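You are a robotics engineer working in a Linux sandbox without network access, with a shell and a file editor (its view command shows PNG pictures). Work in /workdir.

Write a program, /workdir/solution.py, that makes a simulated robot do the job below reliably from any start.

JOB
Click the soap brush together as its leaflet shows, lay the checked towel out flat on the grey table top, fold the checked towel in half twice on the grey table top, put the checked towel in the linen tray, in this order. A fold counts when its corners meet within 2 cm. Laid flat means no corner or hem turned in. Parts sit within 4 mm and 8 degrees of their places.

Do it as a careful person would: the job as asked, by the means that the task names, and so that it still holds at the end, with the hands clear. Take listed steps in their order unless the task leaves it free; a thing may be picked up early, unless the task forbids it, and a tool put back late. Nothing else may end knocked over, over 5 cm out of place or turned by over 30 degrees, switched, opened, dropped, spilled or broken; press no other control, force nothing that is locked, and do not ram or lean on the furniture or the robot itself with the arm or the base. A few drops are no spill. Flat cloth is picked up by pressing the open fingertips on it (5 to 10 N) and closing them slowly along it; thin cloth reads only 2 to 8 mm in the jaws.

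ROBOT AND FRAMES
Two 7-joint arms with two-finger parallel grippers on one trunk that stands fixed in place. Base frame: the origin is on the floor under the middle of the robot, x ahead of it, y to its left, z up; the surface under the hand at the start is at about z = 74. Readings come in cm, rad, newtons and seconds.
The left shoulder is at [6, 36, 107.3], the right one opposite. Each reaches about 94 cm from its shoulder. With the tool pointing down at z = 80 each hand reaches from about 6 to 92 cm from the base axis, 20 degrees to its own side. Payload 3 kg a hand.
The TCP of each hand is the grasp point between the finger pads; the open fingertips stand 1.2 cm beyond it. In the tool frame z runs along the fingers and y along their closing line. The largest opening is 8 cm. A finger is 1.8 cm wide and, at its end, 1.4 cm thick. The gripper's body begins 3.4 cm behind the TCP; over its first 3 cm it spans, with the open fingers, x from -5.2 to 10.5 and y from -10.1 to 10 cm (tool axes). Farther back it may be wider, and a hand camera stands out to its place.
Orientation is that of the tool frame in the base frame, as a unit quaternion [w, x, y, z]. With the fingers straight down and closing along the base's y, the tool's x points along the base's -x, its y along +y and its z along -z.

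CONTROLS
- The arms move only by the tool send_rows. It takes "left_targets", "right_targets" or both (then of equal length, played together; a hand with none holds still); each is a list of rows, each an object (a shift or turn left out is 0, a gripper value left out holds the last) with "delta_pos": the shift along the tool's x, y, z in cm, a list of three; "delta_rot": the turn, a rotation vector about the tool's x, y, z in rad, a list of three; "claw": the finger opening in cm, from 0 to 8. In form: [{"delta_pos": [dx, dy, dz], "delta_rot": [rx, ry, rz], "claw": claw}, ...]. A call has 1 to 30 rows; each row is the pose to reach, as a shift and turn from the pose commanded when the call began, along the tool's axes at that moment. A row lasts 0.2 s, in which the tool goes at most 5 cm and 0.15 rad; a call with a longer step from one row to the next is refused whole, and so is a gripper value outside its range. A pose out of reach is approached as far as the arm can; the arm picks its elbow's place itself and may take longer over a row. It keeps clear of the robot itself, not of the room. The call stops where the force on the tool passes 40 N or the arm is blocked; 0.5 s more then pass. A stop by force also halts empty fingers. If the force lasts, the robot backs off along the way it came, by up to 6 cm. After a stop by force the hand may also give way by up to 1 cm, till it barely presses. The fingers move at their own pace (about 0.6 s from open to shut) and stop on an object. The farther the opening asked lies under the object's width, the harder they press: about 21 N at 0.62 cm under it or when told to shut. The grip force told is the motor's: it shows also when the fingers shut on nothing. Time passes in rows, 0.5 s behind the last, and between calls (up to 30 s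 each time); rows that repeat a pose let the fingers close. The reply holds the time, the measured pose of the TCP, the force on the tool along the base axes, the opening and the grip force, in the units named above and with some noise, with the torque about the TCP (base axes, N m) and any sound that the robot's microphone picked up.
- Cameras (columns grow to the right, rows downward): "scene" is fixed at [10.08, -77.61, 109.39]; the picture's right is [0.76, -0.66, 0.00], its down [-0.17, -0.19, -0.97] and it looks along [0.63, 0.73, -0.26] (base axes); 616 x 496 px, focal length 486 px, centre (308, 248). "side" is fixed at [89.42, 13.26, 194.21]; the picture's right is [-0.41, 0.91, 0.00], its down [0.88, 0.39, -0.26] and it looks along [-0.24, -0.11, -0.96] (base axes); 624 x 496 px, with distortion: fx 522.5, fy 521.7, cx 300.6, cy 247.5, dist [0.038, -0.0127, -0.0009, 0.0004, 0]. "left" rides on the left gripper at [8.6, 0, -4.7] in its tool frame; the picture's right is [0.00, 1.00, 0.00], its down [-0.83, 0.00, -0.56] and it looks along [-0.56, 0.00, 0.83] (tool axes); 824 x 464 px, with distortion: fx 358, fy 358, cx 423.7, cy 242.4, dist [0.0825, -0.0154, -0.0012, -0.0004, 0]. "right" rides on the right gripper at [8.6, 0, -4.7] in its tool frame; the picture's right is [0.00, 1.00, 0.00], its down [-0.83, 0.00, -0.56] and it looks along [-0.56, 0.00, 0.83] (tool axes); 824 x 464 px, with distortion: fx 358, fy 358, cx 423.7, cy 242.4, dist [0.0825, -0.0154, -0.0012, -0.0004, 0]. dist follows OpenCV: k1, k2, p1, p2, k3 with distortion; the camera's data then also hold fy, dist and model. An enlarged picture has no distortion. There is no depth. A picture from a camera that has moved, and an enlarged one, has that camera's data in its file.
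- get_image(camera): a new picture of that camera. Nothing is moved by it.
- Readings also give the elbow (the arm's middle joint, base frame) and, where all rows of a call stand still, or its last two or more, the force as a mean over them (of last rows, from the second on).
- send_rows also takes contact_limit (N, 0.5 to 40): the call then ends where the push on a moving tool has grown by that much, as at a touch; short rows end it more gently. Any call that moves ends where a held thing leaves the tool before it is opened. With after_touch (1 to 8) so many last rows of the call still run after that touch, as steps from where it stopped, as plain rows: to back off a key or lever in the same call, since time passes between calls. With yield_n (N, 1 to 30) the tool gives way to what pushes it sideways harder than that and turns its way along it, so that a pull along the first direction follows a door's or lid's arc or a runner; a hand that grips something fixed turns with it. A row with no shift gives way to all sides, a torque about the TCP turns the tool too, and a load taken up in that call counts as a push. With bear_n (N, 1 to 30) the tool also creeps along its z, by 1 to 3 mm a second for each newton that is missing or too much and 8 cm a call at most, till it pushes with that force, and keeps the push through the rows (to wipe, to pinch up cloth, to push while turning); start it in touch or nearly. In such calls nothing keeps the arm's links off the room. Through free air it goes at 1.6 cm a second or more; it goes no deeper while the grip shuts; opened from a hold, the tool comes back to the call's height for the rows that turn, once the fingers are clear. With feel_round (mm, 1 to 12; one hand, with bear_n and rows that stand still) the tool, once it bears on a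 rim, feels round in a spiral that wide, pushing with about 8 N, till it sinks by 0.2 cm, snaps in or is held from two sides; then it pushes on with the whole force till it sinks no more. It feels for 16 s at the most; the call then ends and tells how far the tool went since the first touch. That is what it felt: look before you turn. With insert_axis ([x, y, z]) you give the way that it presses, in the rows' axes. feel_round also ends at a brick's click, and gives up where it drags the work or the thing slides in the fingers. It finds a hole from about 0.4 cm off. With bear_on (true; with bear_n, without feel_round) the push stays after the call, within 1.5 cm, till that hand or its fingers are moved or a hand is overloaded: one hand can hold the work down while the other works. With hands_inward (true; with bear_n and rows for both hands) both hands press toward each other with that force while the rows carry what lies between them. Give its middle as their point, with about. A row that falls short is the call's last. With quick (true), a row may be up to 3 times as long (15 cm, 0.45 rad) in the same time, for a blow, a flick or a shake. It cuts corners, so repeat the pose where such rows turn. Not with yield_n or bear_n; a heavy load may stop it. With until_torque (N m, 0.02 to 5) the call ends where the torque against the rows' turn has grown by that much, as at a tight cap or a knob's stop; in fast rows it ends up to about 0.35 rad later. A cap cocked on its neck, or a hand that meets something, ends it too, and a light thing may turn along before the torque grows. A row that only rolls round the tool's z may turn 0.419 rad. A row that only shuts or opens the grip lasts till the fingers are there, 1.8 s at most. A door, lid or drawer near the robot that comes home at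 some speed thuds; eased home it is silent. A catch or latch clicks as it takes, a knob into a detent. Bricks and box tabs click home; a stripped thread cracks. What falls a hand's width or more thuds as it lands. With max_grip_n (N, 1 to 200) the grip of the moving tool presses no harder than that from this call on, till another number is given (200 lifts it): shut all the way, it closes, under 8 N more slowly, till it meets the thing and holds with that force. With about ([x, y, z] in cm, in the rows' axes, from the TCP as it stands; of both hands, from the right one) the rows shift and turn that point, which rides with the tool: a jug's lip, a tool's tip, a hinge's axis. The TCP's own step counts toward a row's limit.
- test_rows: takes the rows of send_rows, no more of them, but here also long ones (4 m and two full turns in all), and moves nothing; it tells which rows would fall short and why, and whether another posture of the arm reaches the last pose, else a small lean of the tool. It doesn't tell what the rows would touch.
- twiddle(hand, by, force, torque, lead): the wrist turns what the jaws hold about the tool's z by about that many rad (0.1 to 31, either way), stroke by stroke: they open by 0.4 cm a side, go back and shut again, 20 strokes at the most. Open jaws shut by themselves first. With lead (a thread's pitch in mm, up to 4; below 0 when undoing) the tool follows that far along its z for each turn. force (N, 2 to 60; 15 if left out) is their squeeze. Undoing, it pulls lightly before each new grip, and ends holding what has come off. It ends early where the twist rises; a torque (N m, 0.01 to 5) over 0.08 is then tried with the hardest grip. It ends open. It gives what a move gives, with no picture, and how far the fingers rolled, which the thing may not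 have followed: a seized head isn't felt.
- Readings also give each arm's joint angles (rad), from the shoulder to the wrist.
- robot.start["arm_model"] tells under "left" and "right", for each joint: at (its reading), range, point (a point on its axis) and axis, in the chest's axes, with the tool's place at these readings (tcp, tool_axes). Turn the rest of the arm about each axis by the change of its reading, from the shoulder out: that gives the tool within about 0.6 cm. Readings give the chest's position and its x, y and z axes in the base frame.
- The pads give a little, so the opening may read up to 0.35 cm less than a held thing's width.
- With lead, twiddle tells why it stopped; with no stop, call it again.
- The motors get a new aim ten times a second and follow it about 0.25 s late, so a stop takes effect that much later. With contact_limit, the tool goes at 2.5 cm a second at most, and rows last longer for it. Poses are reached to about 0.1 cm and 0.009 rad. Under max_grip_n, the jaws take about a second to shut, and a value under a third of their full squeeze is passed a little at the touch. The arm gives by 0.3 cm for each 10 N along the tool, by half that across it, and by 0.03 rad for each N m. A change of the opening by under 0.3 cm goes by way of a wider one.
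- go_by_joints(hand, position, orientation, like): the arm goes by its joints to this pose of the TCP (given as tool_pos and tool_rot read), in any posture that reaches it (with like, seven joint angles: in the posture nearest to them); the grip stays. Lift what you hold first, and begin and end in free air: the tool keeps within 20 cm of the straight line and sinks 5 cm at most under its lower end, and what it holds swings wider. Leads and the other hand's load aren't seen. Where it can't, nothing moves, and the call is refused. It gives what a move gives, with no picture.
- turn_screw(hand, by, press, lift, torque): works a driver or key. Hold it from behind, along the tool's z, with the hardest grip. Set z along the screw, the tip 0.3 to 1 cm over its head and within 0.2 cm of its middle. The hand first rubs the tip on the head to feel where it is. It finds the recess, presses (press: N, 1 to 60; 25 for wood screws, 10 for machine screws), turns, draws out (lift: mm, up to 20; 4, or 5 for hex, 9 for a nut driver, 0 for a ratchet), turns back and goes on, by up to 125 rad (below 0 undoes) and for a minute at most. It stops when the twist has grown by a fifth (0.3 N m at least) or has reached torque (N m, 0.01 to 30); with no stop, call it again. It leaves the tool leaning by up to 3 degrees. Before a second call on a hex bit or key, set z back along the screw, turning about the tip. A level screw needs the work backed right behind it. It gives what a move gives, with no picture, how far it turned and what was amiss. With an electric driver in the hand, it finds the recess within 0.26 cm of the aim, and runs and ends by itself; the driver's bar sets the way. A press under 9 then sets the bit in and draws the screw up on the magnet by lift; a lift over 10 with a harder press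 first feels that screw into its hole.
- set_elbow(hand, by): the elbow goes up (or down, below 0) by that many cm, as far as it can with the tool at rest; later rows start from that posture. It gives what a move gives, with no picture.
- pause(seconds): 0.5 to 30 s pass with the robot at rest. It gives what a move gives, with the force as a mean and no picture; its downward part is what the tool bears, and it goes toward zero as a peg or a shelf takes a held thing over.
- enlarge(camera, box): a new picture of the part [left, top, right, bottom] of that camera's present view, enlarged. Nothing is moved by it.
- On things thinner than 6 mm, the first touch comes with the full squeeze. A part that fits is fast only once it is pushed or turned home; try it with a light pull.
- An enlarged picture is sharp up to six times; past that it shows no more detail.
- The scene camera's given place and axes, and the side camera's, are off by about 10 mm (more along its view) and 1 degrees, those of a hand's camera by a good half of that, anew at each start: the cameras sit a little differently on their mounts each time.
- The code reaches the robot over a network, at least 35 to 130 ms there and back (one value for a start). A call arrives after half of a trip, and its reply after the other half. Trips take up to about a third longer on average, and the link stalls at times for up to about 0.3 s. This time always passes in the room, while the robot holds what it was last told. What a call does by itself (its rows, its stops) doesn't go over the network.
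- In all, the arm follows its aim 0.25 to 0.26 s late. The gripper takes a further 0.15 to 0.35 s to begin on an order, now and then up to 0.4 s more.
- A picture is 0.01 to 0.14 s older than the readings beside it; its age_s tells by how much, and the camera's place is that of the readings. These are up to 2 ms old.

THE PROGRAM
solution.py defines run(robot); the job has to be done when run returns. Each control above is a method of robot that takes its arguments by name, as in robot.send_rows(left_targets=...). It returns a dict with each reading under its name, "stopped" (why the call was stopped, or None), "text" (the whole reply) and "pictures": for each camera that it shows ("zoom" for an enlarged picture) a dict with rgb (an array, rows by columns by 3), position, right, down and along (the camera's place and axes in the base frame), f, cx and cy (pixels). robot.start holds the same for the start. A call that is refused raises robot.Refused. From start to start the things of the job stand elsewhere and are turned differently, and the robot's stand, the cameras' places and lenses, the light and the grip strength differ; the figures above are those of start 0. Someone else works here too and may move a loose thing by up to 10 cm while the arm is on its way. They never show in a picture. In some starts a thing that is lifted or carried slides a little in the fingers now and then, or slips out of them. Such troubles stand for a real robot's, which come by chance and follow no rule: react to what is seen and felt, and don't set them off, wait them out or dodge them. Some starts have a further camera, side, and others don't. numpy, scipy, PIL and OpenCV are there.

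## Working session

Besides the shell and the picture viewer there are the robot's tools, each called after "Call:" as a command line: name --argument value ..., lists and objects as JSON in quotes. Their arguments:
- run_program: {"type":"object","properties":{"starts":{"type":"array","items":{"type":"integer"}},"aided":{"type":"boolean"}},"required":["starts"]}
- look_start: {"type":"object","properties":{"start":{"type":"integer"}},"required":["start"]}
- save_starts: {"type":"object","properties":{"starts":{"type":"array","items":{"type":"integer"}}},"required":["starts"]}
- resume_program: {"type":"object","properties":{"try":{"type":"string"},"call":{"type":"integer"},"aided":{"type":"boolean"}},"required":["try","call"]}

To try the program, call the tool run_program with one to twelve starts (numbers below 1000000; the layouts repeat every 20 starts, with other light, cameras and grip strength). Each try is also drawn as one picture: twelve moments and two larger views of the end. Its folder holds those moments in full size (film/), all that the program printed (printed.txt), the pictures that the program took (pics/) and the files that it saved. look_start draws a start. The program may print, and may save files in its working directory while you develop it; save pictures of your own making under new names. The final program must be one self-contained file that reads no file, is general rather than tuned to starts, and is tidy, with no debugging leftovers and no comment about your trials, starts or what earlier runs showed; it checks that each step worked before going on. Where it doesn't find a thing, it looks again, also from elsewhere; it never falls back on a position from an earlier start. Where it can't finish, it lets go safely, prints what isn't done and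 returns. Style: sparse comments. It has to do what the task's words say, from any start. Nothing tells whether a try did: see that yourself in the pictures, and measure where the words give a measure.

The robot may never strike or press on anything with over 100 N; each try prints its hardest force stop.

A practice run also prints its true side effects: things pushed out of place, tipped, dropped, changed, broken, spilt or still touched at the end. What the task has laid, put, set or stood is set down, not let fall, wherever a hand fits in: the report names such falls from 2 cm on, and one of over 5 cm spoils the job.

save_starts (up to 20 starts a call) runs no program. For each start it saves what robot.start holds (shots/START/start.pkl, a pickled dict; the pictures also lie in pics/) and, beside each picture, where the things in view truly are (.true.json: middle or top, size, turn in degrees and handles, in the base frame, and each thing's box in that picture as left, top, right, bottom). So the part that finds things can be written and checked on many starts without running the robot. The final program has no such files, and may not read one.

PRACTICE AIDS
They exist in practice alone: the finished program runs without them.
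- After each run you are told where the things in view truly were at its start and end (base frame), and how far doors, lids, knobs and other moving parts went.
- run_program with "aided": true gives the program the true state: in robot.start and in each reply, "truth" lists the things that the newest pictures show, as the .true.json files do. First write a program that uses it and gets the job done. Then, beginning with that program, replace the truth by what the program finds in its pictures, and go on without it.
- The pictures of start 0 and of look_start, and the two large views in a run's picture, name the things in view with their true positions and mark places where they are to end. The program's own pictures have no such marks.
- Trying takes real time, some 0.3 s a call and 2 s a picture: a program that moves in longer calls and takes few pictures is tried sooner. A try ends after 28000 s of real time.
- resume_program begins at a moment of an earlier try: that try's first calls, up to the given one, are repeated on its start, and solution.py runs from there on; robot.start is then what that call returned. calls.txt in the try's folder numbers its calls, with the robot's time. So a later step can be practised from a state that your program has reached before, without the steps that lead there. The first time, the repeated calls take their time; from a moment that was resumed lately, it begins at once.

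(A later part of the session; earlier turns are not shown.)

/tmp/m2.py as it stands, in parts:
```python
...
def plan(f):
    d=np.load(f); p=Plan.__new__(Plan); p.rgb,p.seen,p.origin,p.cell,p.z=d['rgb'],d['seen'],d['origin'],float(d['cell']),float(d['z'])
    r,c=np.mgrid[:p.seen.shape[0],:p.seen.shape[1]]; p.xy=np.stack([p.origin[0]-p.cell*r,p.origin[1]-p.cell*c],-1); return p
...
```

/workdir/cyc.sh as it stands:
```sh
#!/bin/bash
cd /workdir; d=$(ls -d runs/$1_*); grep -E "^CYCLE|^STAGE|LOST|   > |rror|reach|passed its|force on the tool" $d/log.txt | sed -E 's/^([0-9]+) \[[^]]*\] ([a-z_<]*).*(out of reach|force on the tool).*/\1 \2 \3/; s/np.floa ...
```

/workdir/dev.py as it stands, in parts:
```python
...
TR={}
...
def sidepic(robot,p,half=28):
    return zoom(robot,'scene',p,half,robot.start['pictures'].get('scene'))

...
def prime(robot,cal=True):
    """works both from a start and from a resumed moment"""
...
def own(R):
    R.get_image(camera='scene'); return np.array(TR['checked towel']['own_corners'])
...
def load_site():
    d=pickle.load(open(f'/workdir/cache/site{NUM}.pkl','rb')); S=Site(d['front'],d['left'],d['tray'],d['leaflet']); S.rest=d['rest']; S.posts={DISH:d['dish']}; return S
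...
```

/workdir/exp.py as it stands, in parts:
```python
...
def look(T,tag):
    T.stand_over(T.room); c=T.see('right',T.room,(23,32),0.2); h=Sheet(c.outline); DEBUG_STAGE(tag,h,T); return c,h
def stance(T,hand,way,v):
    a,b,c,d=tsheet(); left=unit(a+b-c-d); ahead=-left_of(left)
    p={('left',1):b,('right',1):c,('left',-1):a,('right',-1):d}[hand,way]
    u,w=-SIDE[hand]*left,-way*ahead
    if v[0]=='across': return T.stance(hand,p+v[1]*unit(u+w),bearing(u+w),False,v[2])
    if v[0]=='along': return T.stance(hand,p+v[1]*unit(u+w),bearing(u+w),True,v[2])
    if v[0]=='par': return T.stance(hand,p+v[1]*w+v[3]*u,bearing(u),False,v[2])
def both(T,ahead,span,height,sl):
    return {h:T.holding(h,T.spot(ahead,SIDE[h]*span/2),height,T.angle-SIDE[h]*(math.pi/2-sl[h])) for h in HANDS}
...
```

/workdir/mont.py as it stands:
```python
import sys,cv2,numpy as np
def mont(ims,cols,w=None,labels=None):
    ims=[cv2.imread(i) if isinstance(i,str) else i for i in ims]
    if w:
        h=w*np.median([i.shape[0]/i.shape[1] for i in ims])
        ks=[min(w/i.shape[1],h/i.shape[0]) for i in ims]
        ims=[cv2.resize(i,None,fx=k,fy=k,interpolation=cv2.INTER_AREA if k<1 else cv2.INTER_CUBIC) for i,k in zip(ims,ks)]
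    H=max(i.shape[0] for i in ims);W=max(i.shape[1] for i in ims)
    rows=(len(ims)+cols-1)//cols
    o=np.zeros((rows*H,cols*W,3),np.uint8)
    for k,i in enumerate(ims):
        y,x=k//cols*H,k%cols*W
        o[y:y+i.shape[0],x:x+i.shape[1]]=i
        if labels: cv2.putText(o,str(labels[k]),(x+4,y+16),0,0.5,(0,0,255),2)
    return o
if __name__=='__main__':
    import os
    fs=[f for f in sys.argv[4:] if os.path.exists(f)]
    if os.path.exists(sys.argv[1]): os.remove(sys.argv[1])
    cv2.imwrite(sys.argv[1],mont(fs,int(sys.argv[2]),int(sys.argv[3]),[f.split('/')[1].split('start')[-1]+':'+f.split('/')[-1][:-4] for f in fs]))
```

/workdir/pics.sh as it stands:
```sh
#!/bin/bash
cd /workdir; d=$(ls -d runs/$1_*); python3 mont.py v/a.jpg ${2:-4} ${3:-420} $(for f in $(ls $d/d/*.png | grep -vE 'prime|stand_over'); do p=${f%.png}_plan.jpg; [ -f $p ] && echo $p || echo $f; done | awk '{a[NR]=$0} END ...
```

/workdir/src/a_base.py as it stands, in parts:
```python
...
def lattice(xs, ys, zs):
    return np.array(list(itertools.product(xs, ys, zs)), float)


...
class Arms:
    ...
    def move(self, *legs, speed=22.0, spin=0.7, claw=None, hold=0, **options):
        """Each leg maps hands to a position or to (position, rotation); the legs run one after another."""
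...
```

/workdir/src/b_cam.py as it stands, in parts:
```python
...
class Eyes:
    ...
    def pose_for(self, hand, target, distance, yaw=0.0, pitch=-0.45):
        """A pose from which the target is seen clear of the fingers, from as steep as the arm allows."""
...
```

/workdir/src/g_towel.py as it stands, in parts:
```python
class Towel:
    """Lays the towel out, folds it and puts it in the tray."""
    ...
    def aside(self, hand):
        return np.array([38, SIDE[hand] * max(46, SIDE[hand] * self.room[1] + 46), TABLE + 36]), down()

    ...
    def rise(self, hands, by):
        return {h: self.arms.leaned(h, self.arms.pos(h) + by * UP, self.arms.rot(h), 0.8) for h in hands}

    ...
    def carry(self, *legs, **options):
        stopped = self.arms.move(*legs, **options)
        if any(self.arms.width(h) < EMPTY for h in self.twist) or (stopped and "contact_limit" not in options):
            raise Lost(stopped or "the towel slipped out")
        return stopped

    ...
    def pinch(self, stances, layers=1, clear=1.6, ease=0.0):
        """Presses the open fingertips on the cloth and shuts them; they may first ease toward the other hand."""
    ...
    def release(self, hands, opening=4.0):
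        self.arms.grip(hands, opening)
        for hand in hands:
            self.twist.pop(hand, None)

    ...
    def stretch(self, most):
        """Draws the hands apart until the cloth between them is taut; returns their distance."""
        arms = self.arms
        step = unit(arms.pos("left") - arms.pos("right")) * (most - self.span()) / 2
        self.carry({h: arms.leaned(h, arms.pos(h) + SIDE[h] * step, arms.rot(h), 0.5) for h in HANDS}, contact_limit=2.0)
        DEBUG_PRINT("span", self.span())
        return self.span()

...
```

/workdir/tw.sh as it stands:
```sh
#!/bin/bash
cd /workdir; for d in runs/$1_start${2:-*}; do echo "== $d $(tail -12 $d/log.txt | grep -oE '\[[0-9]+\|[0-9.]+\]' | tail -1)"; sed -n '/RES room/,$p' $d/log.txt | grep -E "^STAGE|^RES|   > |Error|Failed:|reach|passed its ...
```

```bash
cd /workdir; ./tw.sh 043
```

```text
== runs/043_start21 [897|547.4]
RES room [65 -4];
 S -1 @123 open 0.22;hems [];r 0.23/17;hang r 53.2;c[-6 14] 1.1;l 0.44/17;span 53.72;c[ 9 -7] 0.13;r 0.24/22;span 40.57;
 S -1 @158 mid[2 0] L[46.7 44.2] W[32 32.2] r1.3 b0.7 a0.942 open 0.94;hems [((0.3), -1)];l 0.28/20 r 0.23/20;span 41.75;
 S -1 @170 mid[-0 0] L[43.3 44.3] W[32 30.8] r1.7 b2.3 a0.889 open 0.87;hems [((1.9), -1)];l 0.26/17 r 0.27/14;span 41.31;
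 S -1 @182 mid[-0 0] L[44.1 45.2] W[31.6 31.5] r1.7 b1.5 a0.913 open 0.9;hems [((1.0), 1), ((2.2), -1)];l 0.46/16 r 0.28/17;span 41.42;
 S -1 @194 mid[3 0] L[44.7 46.2] W[31.3 32.4] r2.3 b2.5 a0.903 open 0.9;hems [((1.3), -1)];l 1.01/17 r 0.22/20;span 41.02;
 S -1 @206 mid[-1 0] L[43.4 44.8] W[29.1 30.8] r0.9 b1.0 a0.854 open 0.83;hems [((1.8), 1), ((2.0), -1)];r 0.23/18;hang r 54.7;c[-4 15] 1.23;221 pinch<take_corner 40N;l 0.29/17;span 56.96;c[ 7 -8] 0.2;r 0.26/18;span 41.57;
 S -1 @244 open 0.52;hems [];r 0.23/16;hang r 51.4;c[-1 11] 0.44;l 0.26/14;263 trail<unravel out of reach;LOST the hand fell short of its aim;264 let_go<stow out of reach;
 S -1 @268 open 0.2;hems [];r 0.23/17;hang r 42.85;c[-10 12] 0.64;283 pinch<take_corner 40N;l 2.94/0;287 trail<unravel out of reach;LOST the hand fell short of its aim;<run_path>.Failed: the towel does not come to lie as it should;
== runs/043_start22 [1422|745.1]
RES room [66 -2];
 S -1 @110 open 0.24;hems [];r 0.44/15;hang r 48.7;c[ 0 12] 0.17;l 0.26/14;hang l 55.6;c[ -0 -11] 0.52;137 pinch<take_corner 40N;r 0.21/15;span 56.65;c[ 7 -9] 0.12;r 0.2/16;span 41.78;
 S -1 @160 open 0.52;hems [];r 0.95/18;hang r 47.05;c[-2 14] 0.74;l 0.27/14;179 trail<unravel out of reach;LOST the hand fell short of its aim;
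 S -1 @184 mid[-6 3] L[16.9 16.4] W[13 13.6] r2.7 b2.8 a0.127 open 0.12;hems [];r 0.25/15;hang r 50.35;c[-3 9] 0.46;l 0.3/19;203 trail<unravel out of reach;LOST the hand fell short of its aim;204 let_go<stow out of reach;207 unwind;
 S -1 @209 mid[-2 1] L[18.7 20.4] W[16.1 15.9] r2.2 b2.4 a0.183 open 0.18;hems [];r 0.59/25;hang r 39.7;c[-5 9] 0.22;l 0.29/17;228 trail<unravel out of reach;LOST the hand fell short of its aim;229 let_go<stow out of reach;
 S -1 @233 open 0.21;hems [];r 0.29/13;hang r 44.2;c[-2 15] 0.7;248 pinch<take_corner 40N;l 0.24/22;252 trail<unravel out of reach;LOST the hand fell short of its aim;253 let_go<stow out of reach;
 S -1 @257 open 0.15;hems [];r 0.29/19;hang r 57.1;c[3 9] 0.86;273 pinch<take_corner 40N;l 0.35/14;span 57.04;c[ 3 -9] 0.47;r 0.21/23;span 40.68;
 S -1 @296 open 0.44;hems [];r 0.29/15;hang r 49.3;c[-2 10] 1.0;l 0.0/0;c[-3 11] 1.02;l 0.0/28;c[-4 8] 0.95;l 0.37/15;331 trail<unravel out of reach;LOST the hand fell short of its aim;332 let_go<stow out of reach;335 unwind;
 S -1 @337 open 0.18;hems [];r 0.28/14;hang r 49.6;c[-4 8] 0.16;l 0.25/15;356 trail<unravel out of reach;LOST the hand fell short of its aim;<run_path>.Failed: the towel does not come to lie as it should;
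== runs/043_start24 [851|449.8]
RES room [66 2];
 S -1 @112 open 0.25;hems [];r 0.25/16;hang r 58.9;c[2 8] 0.26;l 0.29/17;span 55.47;c[ 9 -7] 0.12;r 0.27/17;span 40.5;
 S -1 @147 mid[ 0 -0] L[46.6 45.1] W[33.2 31.9] r2.9 b1.8 a0.939 open 0.92;hems [((2.7), 1), ((0.2), -1)];l 0.28/16 r 0.26/17;span 41.97;
 S -1 @159 mid[ 0 -1] L[44.9 46.7] W[32.2 32.8] r1.0 b0.3 a0.968 open 0.95;hems [((0.7), 1), ((1.6), -1)];l 0.23/19 r 0.28/18;span 42.11;
 S -1 @171 mid[0 0] L[46.7 43.2] W[32.9 31.2] r1.5 b0.5 a0.941 open 0.92;hems [((2.1), 1), ((0.2), -1)];l 0.27/16 r 0.22/16;span 42.0;
 S 0 @183 mid[ 0 -1] L[45.3 46.8] W[32.2 33.1] r1.0 b0.5 a0.981 open 0.96;l 0.27/17 r 0.26/18;
 S 1 @193 mid[-1 -0] L[47.2 47 ] W[17 16.9] r0.7 b0.3 a0.515 open 0.5 PAIRS [ 0.7 -0.1] [ 0.6 -0.2];shut 1.32;r 1.21/15;
 S -1 @203 mid[-3 -3] L[25.4 24.4] W[17.7 16.9] r1.1 b1.6 a0.275 open 0.27 SPREAD 3.0 [-0.8 -0.8 2 -0.4];hems [];r 0.23/17;hang r 36.7;c[ 2 14] 0.34;l 0.36/16;222 trail<unravel out of reach;LOST the hand fell short of its aim;
 S -1 @228 mid[-1 2] L[16.2 14.9] W[13.9 13 ] r2.0 b2.3 a0.125 open 0.12 SPREAD 6.5 [-0.9 -1.8 -0.2 2.9];hems [];r 0.37/17;hang r 24.1;c[ 2 -2] 0.37;LOST no room for the hand;240 let_go<stow out of reach;<run_path>.Failed: the towel does not come to lie as it should;
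== runs/043_start26 [871|495.9]
RES room [71 6];
 S -1 @116 mid[-1 -8] L[22.4 22 ] W[18.2 17.6] r2.9 b3.8 a0.239 open 0.23;hems [];r 0.16/24;hang r 60.85;c[2 7] 0.47;l 0.24/14;span 53.87;c[ 8 -5] 0.11;r 0.35/14;span 37.82;
 S -1 @151 mid[-0 2] L[46.6 43.8] W[32.8 31.8] r3.2 b3.6 a0.945 open 0.92;hems [((0.2), -1)];l 0.26/14 r 0.3/14;span 42.41;
 S -1 @163 mid[-0 -1] L[45.7 46 ] W[33.1 32.7] r2.1 b2.9 a0.978 open 0.95;hems [((1.9), 1), ((0.8), -1)];l 0.27/15 r 0.23/14;span 42.02;
 S -1 @175 mid[-0 -0] L[45.1 46.1] W[32.8 32.7] r2.3 b3.2 a0.964 open 0.94;hems [((2.0), 1), ((1.1), -1)];l 0.27/14 r 0.25/14;span 42.29;
 S -1 @187 mid[-0 -1] L[45.5 46.3] W[32.5 32.7] r2.3 b3.4 a0.966 open 0.94;hems [((2.2), 1), ((1.1), -1)];l 0.27/14 r 0.25/14;span 41.9;
 S -1 @199 mid[-0 -1] L[44.5 45.8] W[32.2 32.7] r2.2 b2.9 a0.947 open 0.92;hems [((2.1), 1), ((1.5), -1)];r 0.25/15;hang r 54.4;c[-5 11] 0.37;l 0.25/14;span 52.57;c[ 7 -5] 0.25;r 0.3/16;span 37.48;
 S -1 @234 mid[0 1] L[42.2 39.3] W[32.6 31.3] r1.7 b0.6 a0.836 open 0.82;hems [((2.0), -1)];l 0.27/13 r 0.25/15;span 37.18;
 S -1 @246 mid[-0 -0] L[41.2 42.5] W[31.9 32.4] r1.0 b1.0 a0.872 open 0.85;hems [((2.9), 1), ((2.3), -1)];l 0.4/15 r 0.26/14;span 37.52;<run_path>.Failed: the towel does not come to lie as it should;
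== runs/043_start27 [829|514.6]
RES room [61 8];
 S -1 @116 mid[ 6 -10] L[23.5 22.3] W[15.2 16.4] r2.8 b2.3 a0.224 open 0.21;hems [];r 0.29/17;hang r 46.3;c[-6 7] 0.11;l 0.19/18;hang l 58.9;c[ -8 -12] 0.46;r 0.19/19;span 56.92;c[ 8 -7] 0.11;r 0.3/18;span 41.37;
 S -1 @163 mid[1 1] L[46.6 44.4] W[33.1 31.8] r1.5 b0.5 a0.951 open 0.93;hems [((2.0), 1), ((0.2), -1)];l 0.3/18 r 0.24/17;span 41.83;
 S -1 @175 mid[-0 -0] L[45.3 46.8] W[31.9 32.8] r1.0 b0.4 a0.963 open 0.94;hems [((0.6), 1), ((1.6), -1)];l 0.0/0 r 0.33/18;LOST the pinch came up short;
 S -1 @185 mid[0 0] L[46.7 44.3] W[32.7 31.6] r1.2 b0.5 a0.956 open 0.93;hems [((1.6), 1), ((0.3), -1)];l 0.0/11 r 0.25/17;LOST the pinch came up short;
 S -1 @195 mid[-0 -0] L[46.3 46.1] W[32.8 32.1] r1.1 b1.4 a0.977 open 0.96;hems [((0.9), 1), ((1.3), -1)];l 0.31/16 r 0.33/17;span 39.59;
 S -1 @207 open 0.87;hems [((2.4), 1), ((0.7), -1)];r 0.22/14;hang r 56.35;c[-3 13] 0.24;l 0.2/22;span 56.87;c[ 9 -8] 0.19;r 0.34/14;span 42.67;
 S -1 @242 mid[-0 0] L[46.4 44.6] W[32.2 31.5] r1.2 b1.3 a0.956 open 0.94;hems [((2.1), 1), ((0.6), -1)];l 0.26/16 r 0.26/18;span 41.64;
 S -1 @254 mid[-0 -0] L[44.7 46.6] W[32 32.7] r0.8 b0.3 a0.969 open 0.96;hems [((0.6), 1), ((1.3), -1)];l 0.25/22 r 0.33/18;span 42.98;<run_path>.Failed: the towel does not come to lie as it should;
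== runs/043_start28 [1164|652.8]
RES room [61 3];
 S -1 @120 open 0.24;hems [];r 0.43/14;hang r 49.45;c[-2 13] 0.3;l 0.31/16;hang l 53.65;c[ 4 -12] 0.63;r 0.25/16;span 50.48;c[10 -8] 0.2;r 0.2/16;span 41.13;
 S -1 @167 mid[ 2 -0] L[42.9 43.1] W[32.6 32.9] r1.4 b2.1 a0.908 open 0.9;hems [];r 0.24/15;hang r 50.5;c[ 2 13] 0.14;l 0.29/16;hang l 47.35;c[ -0 -14] 0.63;r 0.56/16;hang r 51.7;c[-6 11] 0.36;l 0.27/16;span 52.95;c[ 4 -12] 0.37;r 0.26/16;span 41.19;
 S -1 @229 open 0.41;hems [((2.2), 1)];l 0.0/24 r 0.28/16;LOST the pinch came up short;
 S -1 @242 open 0.41;hems [];r 0.23/16;hang r 52.9;c[0 9] 0.12;l 0.24/16;span 55.2;c[ 4 -9] 0.12;r 0.26/16;span 41.8;
 S -1 @280 open 0.44;hems [((2.1), 1)];l 0.33/16 r 0.26/16;span 40.99;
 S -1 @295 open 0.44;hems [((2.8), 1)];299 pinch<spread 40N;l 1.99/0 r 2.46/0;LOST the towel slipped out;
 S -1 @308 open 0.44;hems [((3.3), 1)];l 0.43/17;315 trail<unravel out of reach;LOST the hand fell short of its aim;
 S -1 @320 mid[-5 8] L[20.5 21.9] W[12.5 15.4] r2.4 b3.3 a0.182 open 0.18;hems [];r 0.37/16;hang r 43.75;c[-5 13] 0.57;l 0.37/17;339 trail<unravel out of reach;LOST the hand fell short of its aim;<run_path>.Failed: the towel does not come to lie as it should;
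== runs/043_start30 [1163|618.4]
RES room [51 -4];
 S -1 @111 open 0.21;hems [];r 0.26/16;hang r 45.25;c[ 3 12] 0.53;l 0.25/16;hang l 40.75;c[ -3 -18] 0.23;r 0.27/17;hang r 46.75;c[-1 16] 0.31;l 0.27/16;hang l 50.35;c[ 0 -17] 0.58;r 0.35/16;span 56.8;c[ 1 -5] 0.85;r 0.25/17;span 35.47;183 unwind;
 S -1 @185 mid[ 1 -1] L[41.1 39.8] W[30.9 32.8] r2.4 b1.1 a0.820 open 0.8;hems [((2.2), -1)];l 0.26/14 r 0.29/16;span 35.77;
 S -1 @197 mid[-0 1] L[38.7 41.6] W[32.5 32.1] r1.1 b0.7 a0.831 open 0.8;hems [((2.6), 1)];l 0.27/17 r 0.29/17;span 36.13;
 S -1 @209 mid[ 1 -1] L[41.6 41.3] W[31.6 31.8] r3.5 b3.1 a0.828 open 0.81;hems [((2.1), -1)];l 0.25/18 r 0.26/19;span 37.18;
 S -1 @221 mid[-0 0] L[40.6 41.4] W[32 32.7] r0.9 b0.5 a0.855 open 0.83;hems [((2.6), 1), ((2.7), -1)];l 0.25/16 r 0.27/17;span 36.35;
 S -1 @233 open 0.76;hems [];r 0.27/19;hang r 52.75;c[ 0 16] 0.92;248 pinch<take_corner 40N;l 2.31/0;LOST the towel slipped out;
 S -1 @255 open 0.15;hems [];r 0.21/17;hang r 47.8;c[ 2 15] 0.98;l 0.29/17;274 trail<unravel out of reach;LOST the hand fell short of its aim;
 S -1 @279 mid[-2 2] L[15.2 15.5] W[14.7 12.6] r2.3 b1.8 a0.125 open 0.12;hems [];r 0.98/15;hang r 25.0;c[11 -6] 0.93;LOST no room for the hand;<run_path>.Failed: the towel does not come to lie as it should;
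== runs/043_start31 [951|555.2]
RES room [66 14];
 S -1 @134 mid[ -1 -12] L[24.4 22.7] W[17.5 16.9] r3.2 b4.3 a0.228 open 0.22;hems [];r 0.34/16;hang r 48.25;c[-2 11] 0.6;l 0.28/17;hang l 56.8;c[-10 -8] 0.87;r 0.3/16;span 52.78;c[ 8 -11] 0.17;r 0.26/16;span 43.34;
 S -1 @181 mid[2 1] L[46.6 45.9] W[29.9 32.3] r1.2 b1.1 a0.949 open 0.94;hems [((2.0), 1), ((0.4), -1)];l 0.27/16 r 0.23/16;span 41.88;
 S -1 @193 mid[-0 -0] L[45.4 47.3] W[32.6 31.5] r1.8 b2.6 a0.977 open 0.95;hems [((0.9), 1), ((1.3), -1)];l 0.24/17 r 0.27/16;span 42.66;
 S -1 @205 mid[3 2] L[46.6 46.3] W[33 32.5] r3.4 b3.5 a0.942 open 0.91;hems [((0.7), 1), ((0.2), -1)];l 0.0/25 r 0.22/17;LOST the pinch came up short;
 S -1 @215 mid[1 2] L[45.5 47.2] W[29.7 31.6] r1.0 b0.9 a0.929 open 0.9;hems [((0.5), 1), ((1.4), -1)];l 0.36/16 r 0.0/25;LOST the pinch came up short;
 S -1 @225 mid[3 2] L[46.3 46 ] W[32.2 33 ] r3.1 b3.7 a0.932 open 0.91;hems [((1.5), 1), ((1.0), -1)];r 0.31/17;hang r 49.9;c[-1 16] 0.48;l 0.28/17;hang l 51.7;c[ -4 -14] 0.78;r 0.49/13;span 51.14;c[ 10 -10] 0.33;r 0.28/16;span 42.67;
 S -1 @272 open 0.83;hems [((1.5), 1), ((2.3), -1)];l 0.24/16 r 0.26/16;span 42.7;
 S -1 @284 mid[3 1] L[44.1 46 ] W[28.6 31.1] r2.2 b1.8 a0.884 open 0.85;hems [((1.4), -1)];l 0.41/17 r 0.27/14;span 40.99;<run_path>.Failed: the towel does not come to lie as it should;
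```

```bash
cd /workdir && cat > pl.sh <<'E'
#!/bin/bash
# pl.sh RUN cols width start:call,call ...
cd /workdir; r=$1; c=$2; w=$3; shift 3; fs=""; for a in "$@"; do for k in $(echo ${a#*:} | tr ',' ' '); do fs="$fs $(ls runs/${r}_start${a%:*}/d/$(printf %03d $((10#$k)))_*plan.jpg)"; done; done; python3 mont.py v/a.jpg $c $w $fs
E
chmod +x pl.sh; ./pl.sh 043 5 390 21:158,170,182,194,206 24:147,159,171,183,203 26:151,163,199,234,246 27:163,175,207,242,254 30:185,221 31:181,193,205; grep -h "trail<unravel.*reach" runs/043_start2[12]/log.txt | sed -E 's/ F\[[^]]*\]//g' | cut -c1-220 | head -3
```

```text
263 [813|492.8] trail<unravel l:[62.7,-9.9,121.4] w0.25 g14 r:[54.9,-46.5,101.4] w7.99 g0 left hand out of reach, approached as far as the arm can: row 13 (row 13: joint 1 at its end (1 is at the shou stops so far: 1, th
287 [896|544.6] trail<unravel l:[62.5,-10.1,122.2] w0.01 g14 r:[54.5,-46.6,101.7] w8.0 g0 left hand out of reach, approached as far as the arm can: row 13 (row 13: joint 1 at its end (1 is at the shou stops so far: 2, th
179 [600|297.1] trail<unravel l:[64.0,-8.7,123.2] w0.27 g14 r:[54.2,-46.9,102.3] w7.95 g0 left hand out of reach, approached as far as the arm can: row 13 (row 13: joint 1 at its end (1 is at the shou stops so far: 1, th
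```

View /workdir/v/a.jpg

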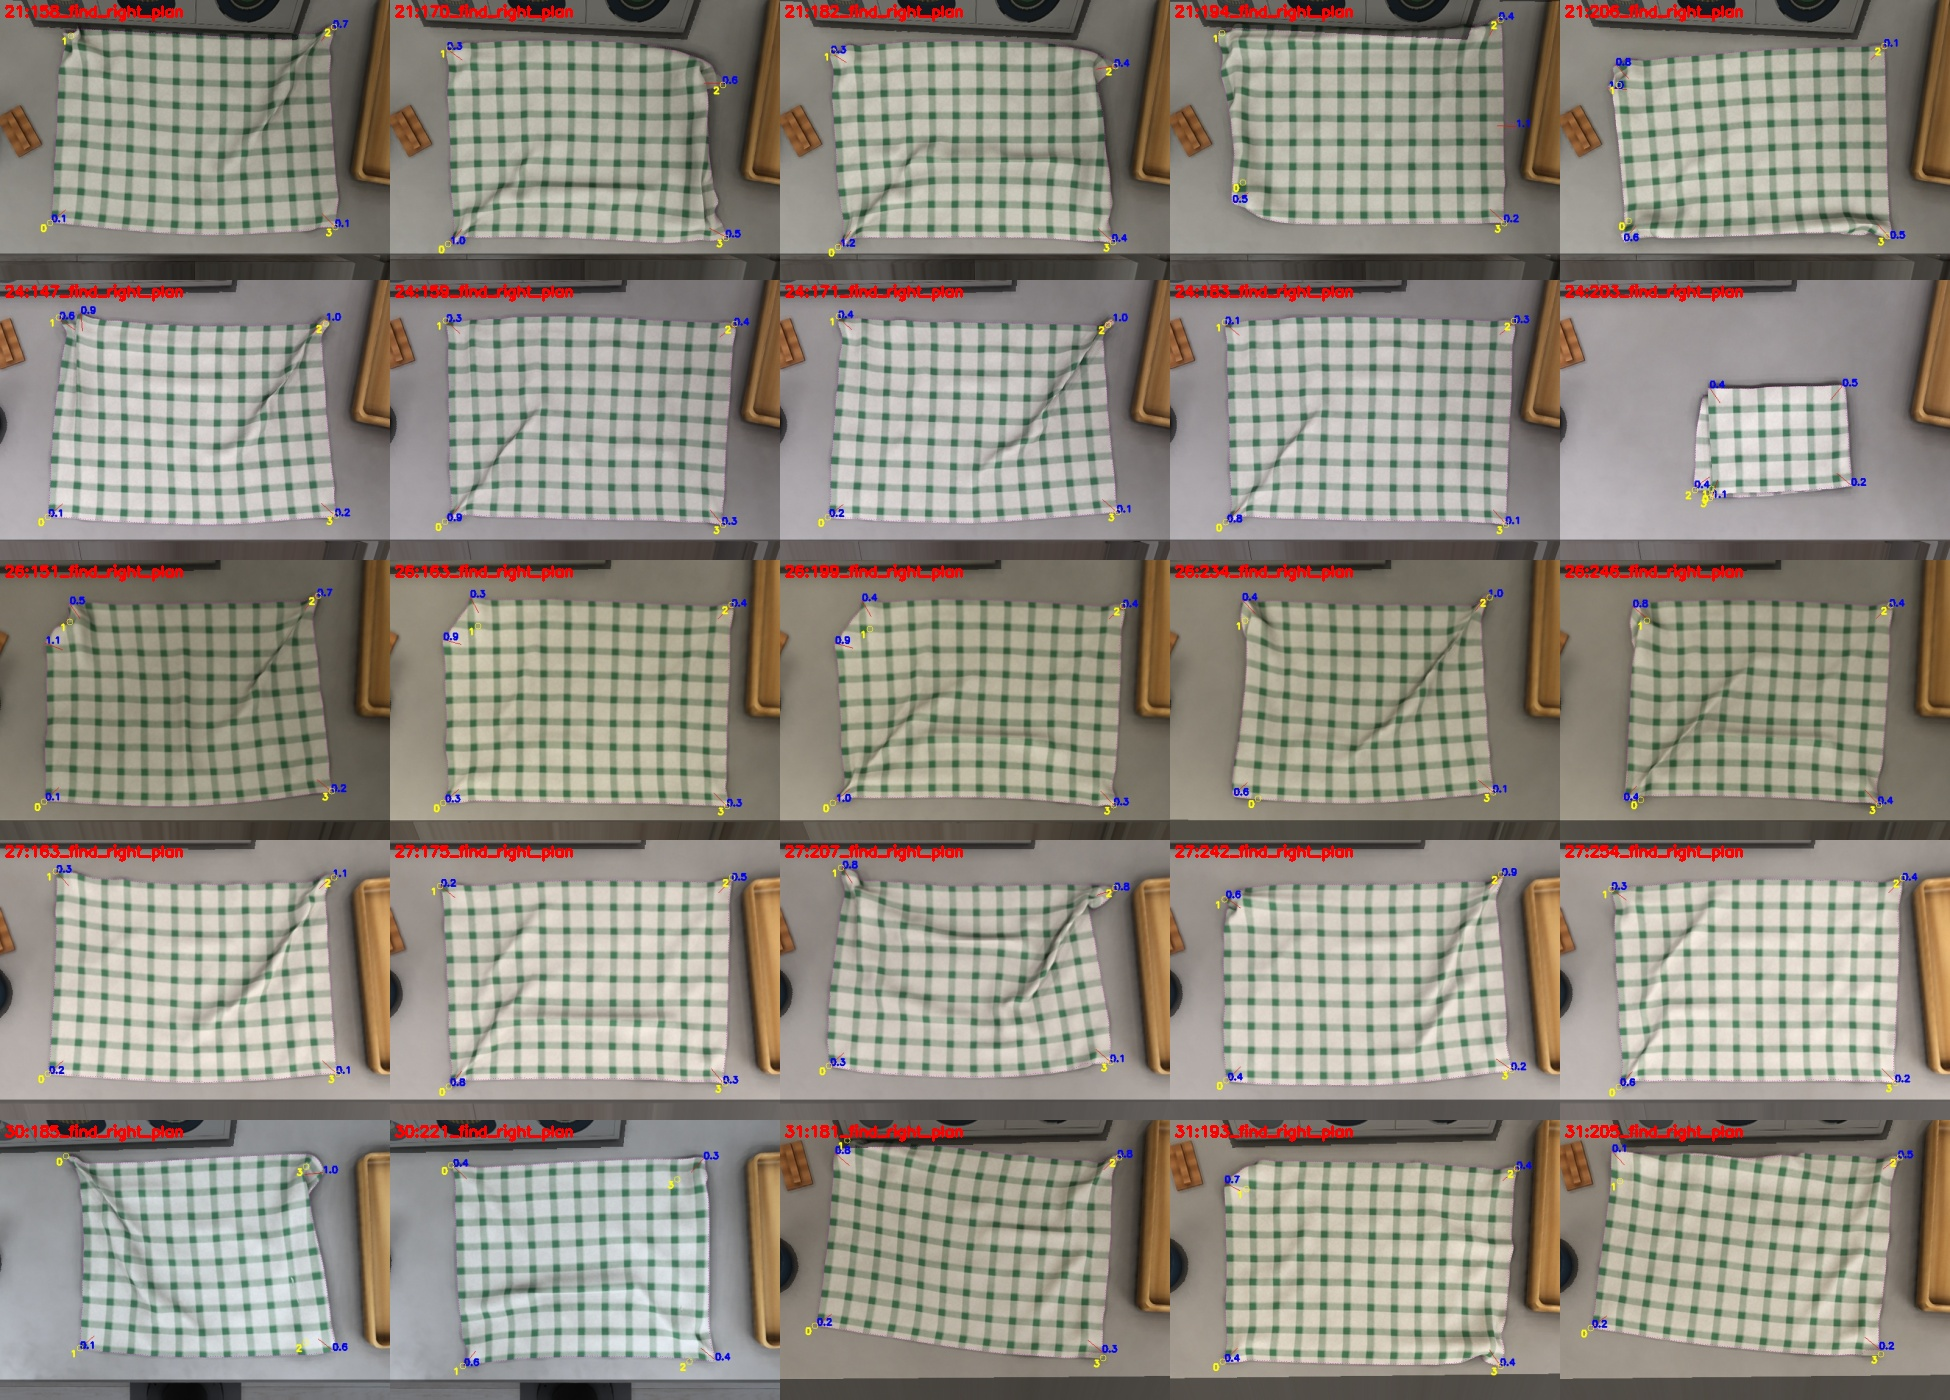

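```bash
cd /workdir && cat >> exp.py <<'E'
def closeup(T,hand,p,d=24,yaw=0,pitch=-0.2):
    A=T.arms; A.move(T.rise([hand],8),{hand:T.eyes.pose_for(hand,at(p,74),d,yaw,pitch)},claw={hand:8}); T.eyes.look(hand,at(p,74)+lattice((-7,7),(-7,7),(0,)))
E
cat > solution.py <<'E'
exec(open('/workdir/dev.py').read()); exec(open('/workdir/exp.py').read())
@guarded
def run(robot):
    R,A,E=prime(robot); S=load_site(); T=Towel(A,E,S); c,h=look(T,'0')
    T.pinch({'left':stance(T,'left',-1,('across',2.0,3.5)),'right':stance(T,'right',-1,('along',2.9,3.2))},ease=1.6)
    T.carry(T.rise(HANDS,8),T.both(4,40,40,0),T.both(-13,40,40,0),hold=3)
    p=own(R)[1]; sidepic(R,p,10)
    span=T.stretch(48)-0.8
    T.carry(*(T.both(a,span,z,0) for a,z in [(-17,34),(-14,29),(-8,25),(2,15),(12,6),(15,1.5)]),speed=16)
    T.release(HANDS,5); look(T,'flip')
    p=np.array(TR['checked towel']['own_corners'][1][:2]); A.go('right',T.aside('right')); closeup(T,'left',p); closeup(T,'left',p,22,-2.0,0.3)
E
```

```text
(no output)
```

Call:
resume_program --try "043_start26" --call 151 --aided true

```text
start 26: the program ran to its end; ended at 282 s after 26 calls; force stops 0; side effects: none; picture: runs/044_start26/film.png
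truly, at the start (base frame, cm): brush dish middle [84.9, 29.7, 75.0], turned -11.0 degrees; bristle head middle [71.8, 30.5, 76.1], turned 73.0 degrees; brush seal middle [79.2, 40.6, 74.9], turned -115.0 degrees; soap chamber middle [58.2, 37.7, 76.2], turned -156.0 degrees; push top middle [58.7, 20.5, 74.9], turned 173.0 degrees; checked towel middle [70.1, -0.8, 75.8], its own corners [[67.8, 10.9, 74.1], [75.4, 3.3, 74.2], [78.1, 2.9, 74.1], [57.5, -7.1, 74.1]], 23% lying open; grey table top top [82.7, 0.2, 74.0], turned -90.0 degrees; linen tray top [83.0, -31.9, 74.6], turned -93.0 degrees; ring rest middle [79.2, 40.6, 74.3], turned -115.0 degrees; linen tray middle [83.0, -31.9, 75.4], turned -93.0 degrees
truly, at the end (base frame, cm): brush dish middle [70.3, 43.2, 75.0], turned -15.0 degrees; bristle head middle [70.5, 43.2, 76.9], turned 74.0 degrees; brush seal middle [70.5, 43.2, 77.9], turned -131.0 degrees; soap chamber middle [70.5, 43.2, 80.4], turned -155.0 degrees; push top middle [70.5, 43.2, 82.9], turned 173.0 degrees; checked towel middle [73.2, 4.9, 74.4], its own corners [[84.1, 28.6, 75.4], [57.0, 26.9, 74.1], [66.0, -11.2, 74.1], [85.1, -16.2, 74.1]], 77% lying open; grey table top top [82.7, 0.2, 74.0], turned -90.0 degrees; linen tray top [83.0, -31.9, 74.6], turned -93.0 degrees; ring rest middle [79.2, 40.6, 74.3], turned -116.0 degrees; soap brush leaflet middle [102.5, 24.2, 87.3], turned -89.0 degrees
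```

```bash
cd /workdir; ./cyc.sh 044; ./pics.sh 044 4 480
```

```text
STAGE 0 @006 mid[-0. 2.] L[46.6 43.7] W[32.8 31.8] r3.3 b3.6 a0.944 open 0.92;pinched l 0.25/15 r 0.21/15;span 41.6;STAGE flip @021 mid[ 1. -0.] L[42.7 42.6] W[29.8 27.6] r2.0 b2.7 a0.806 open 0.77;
```

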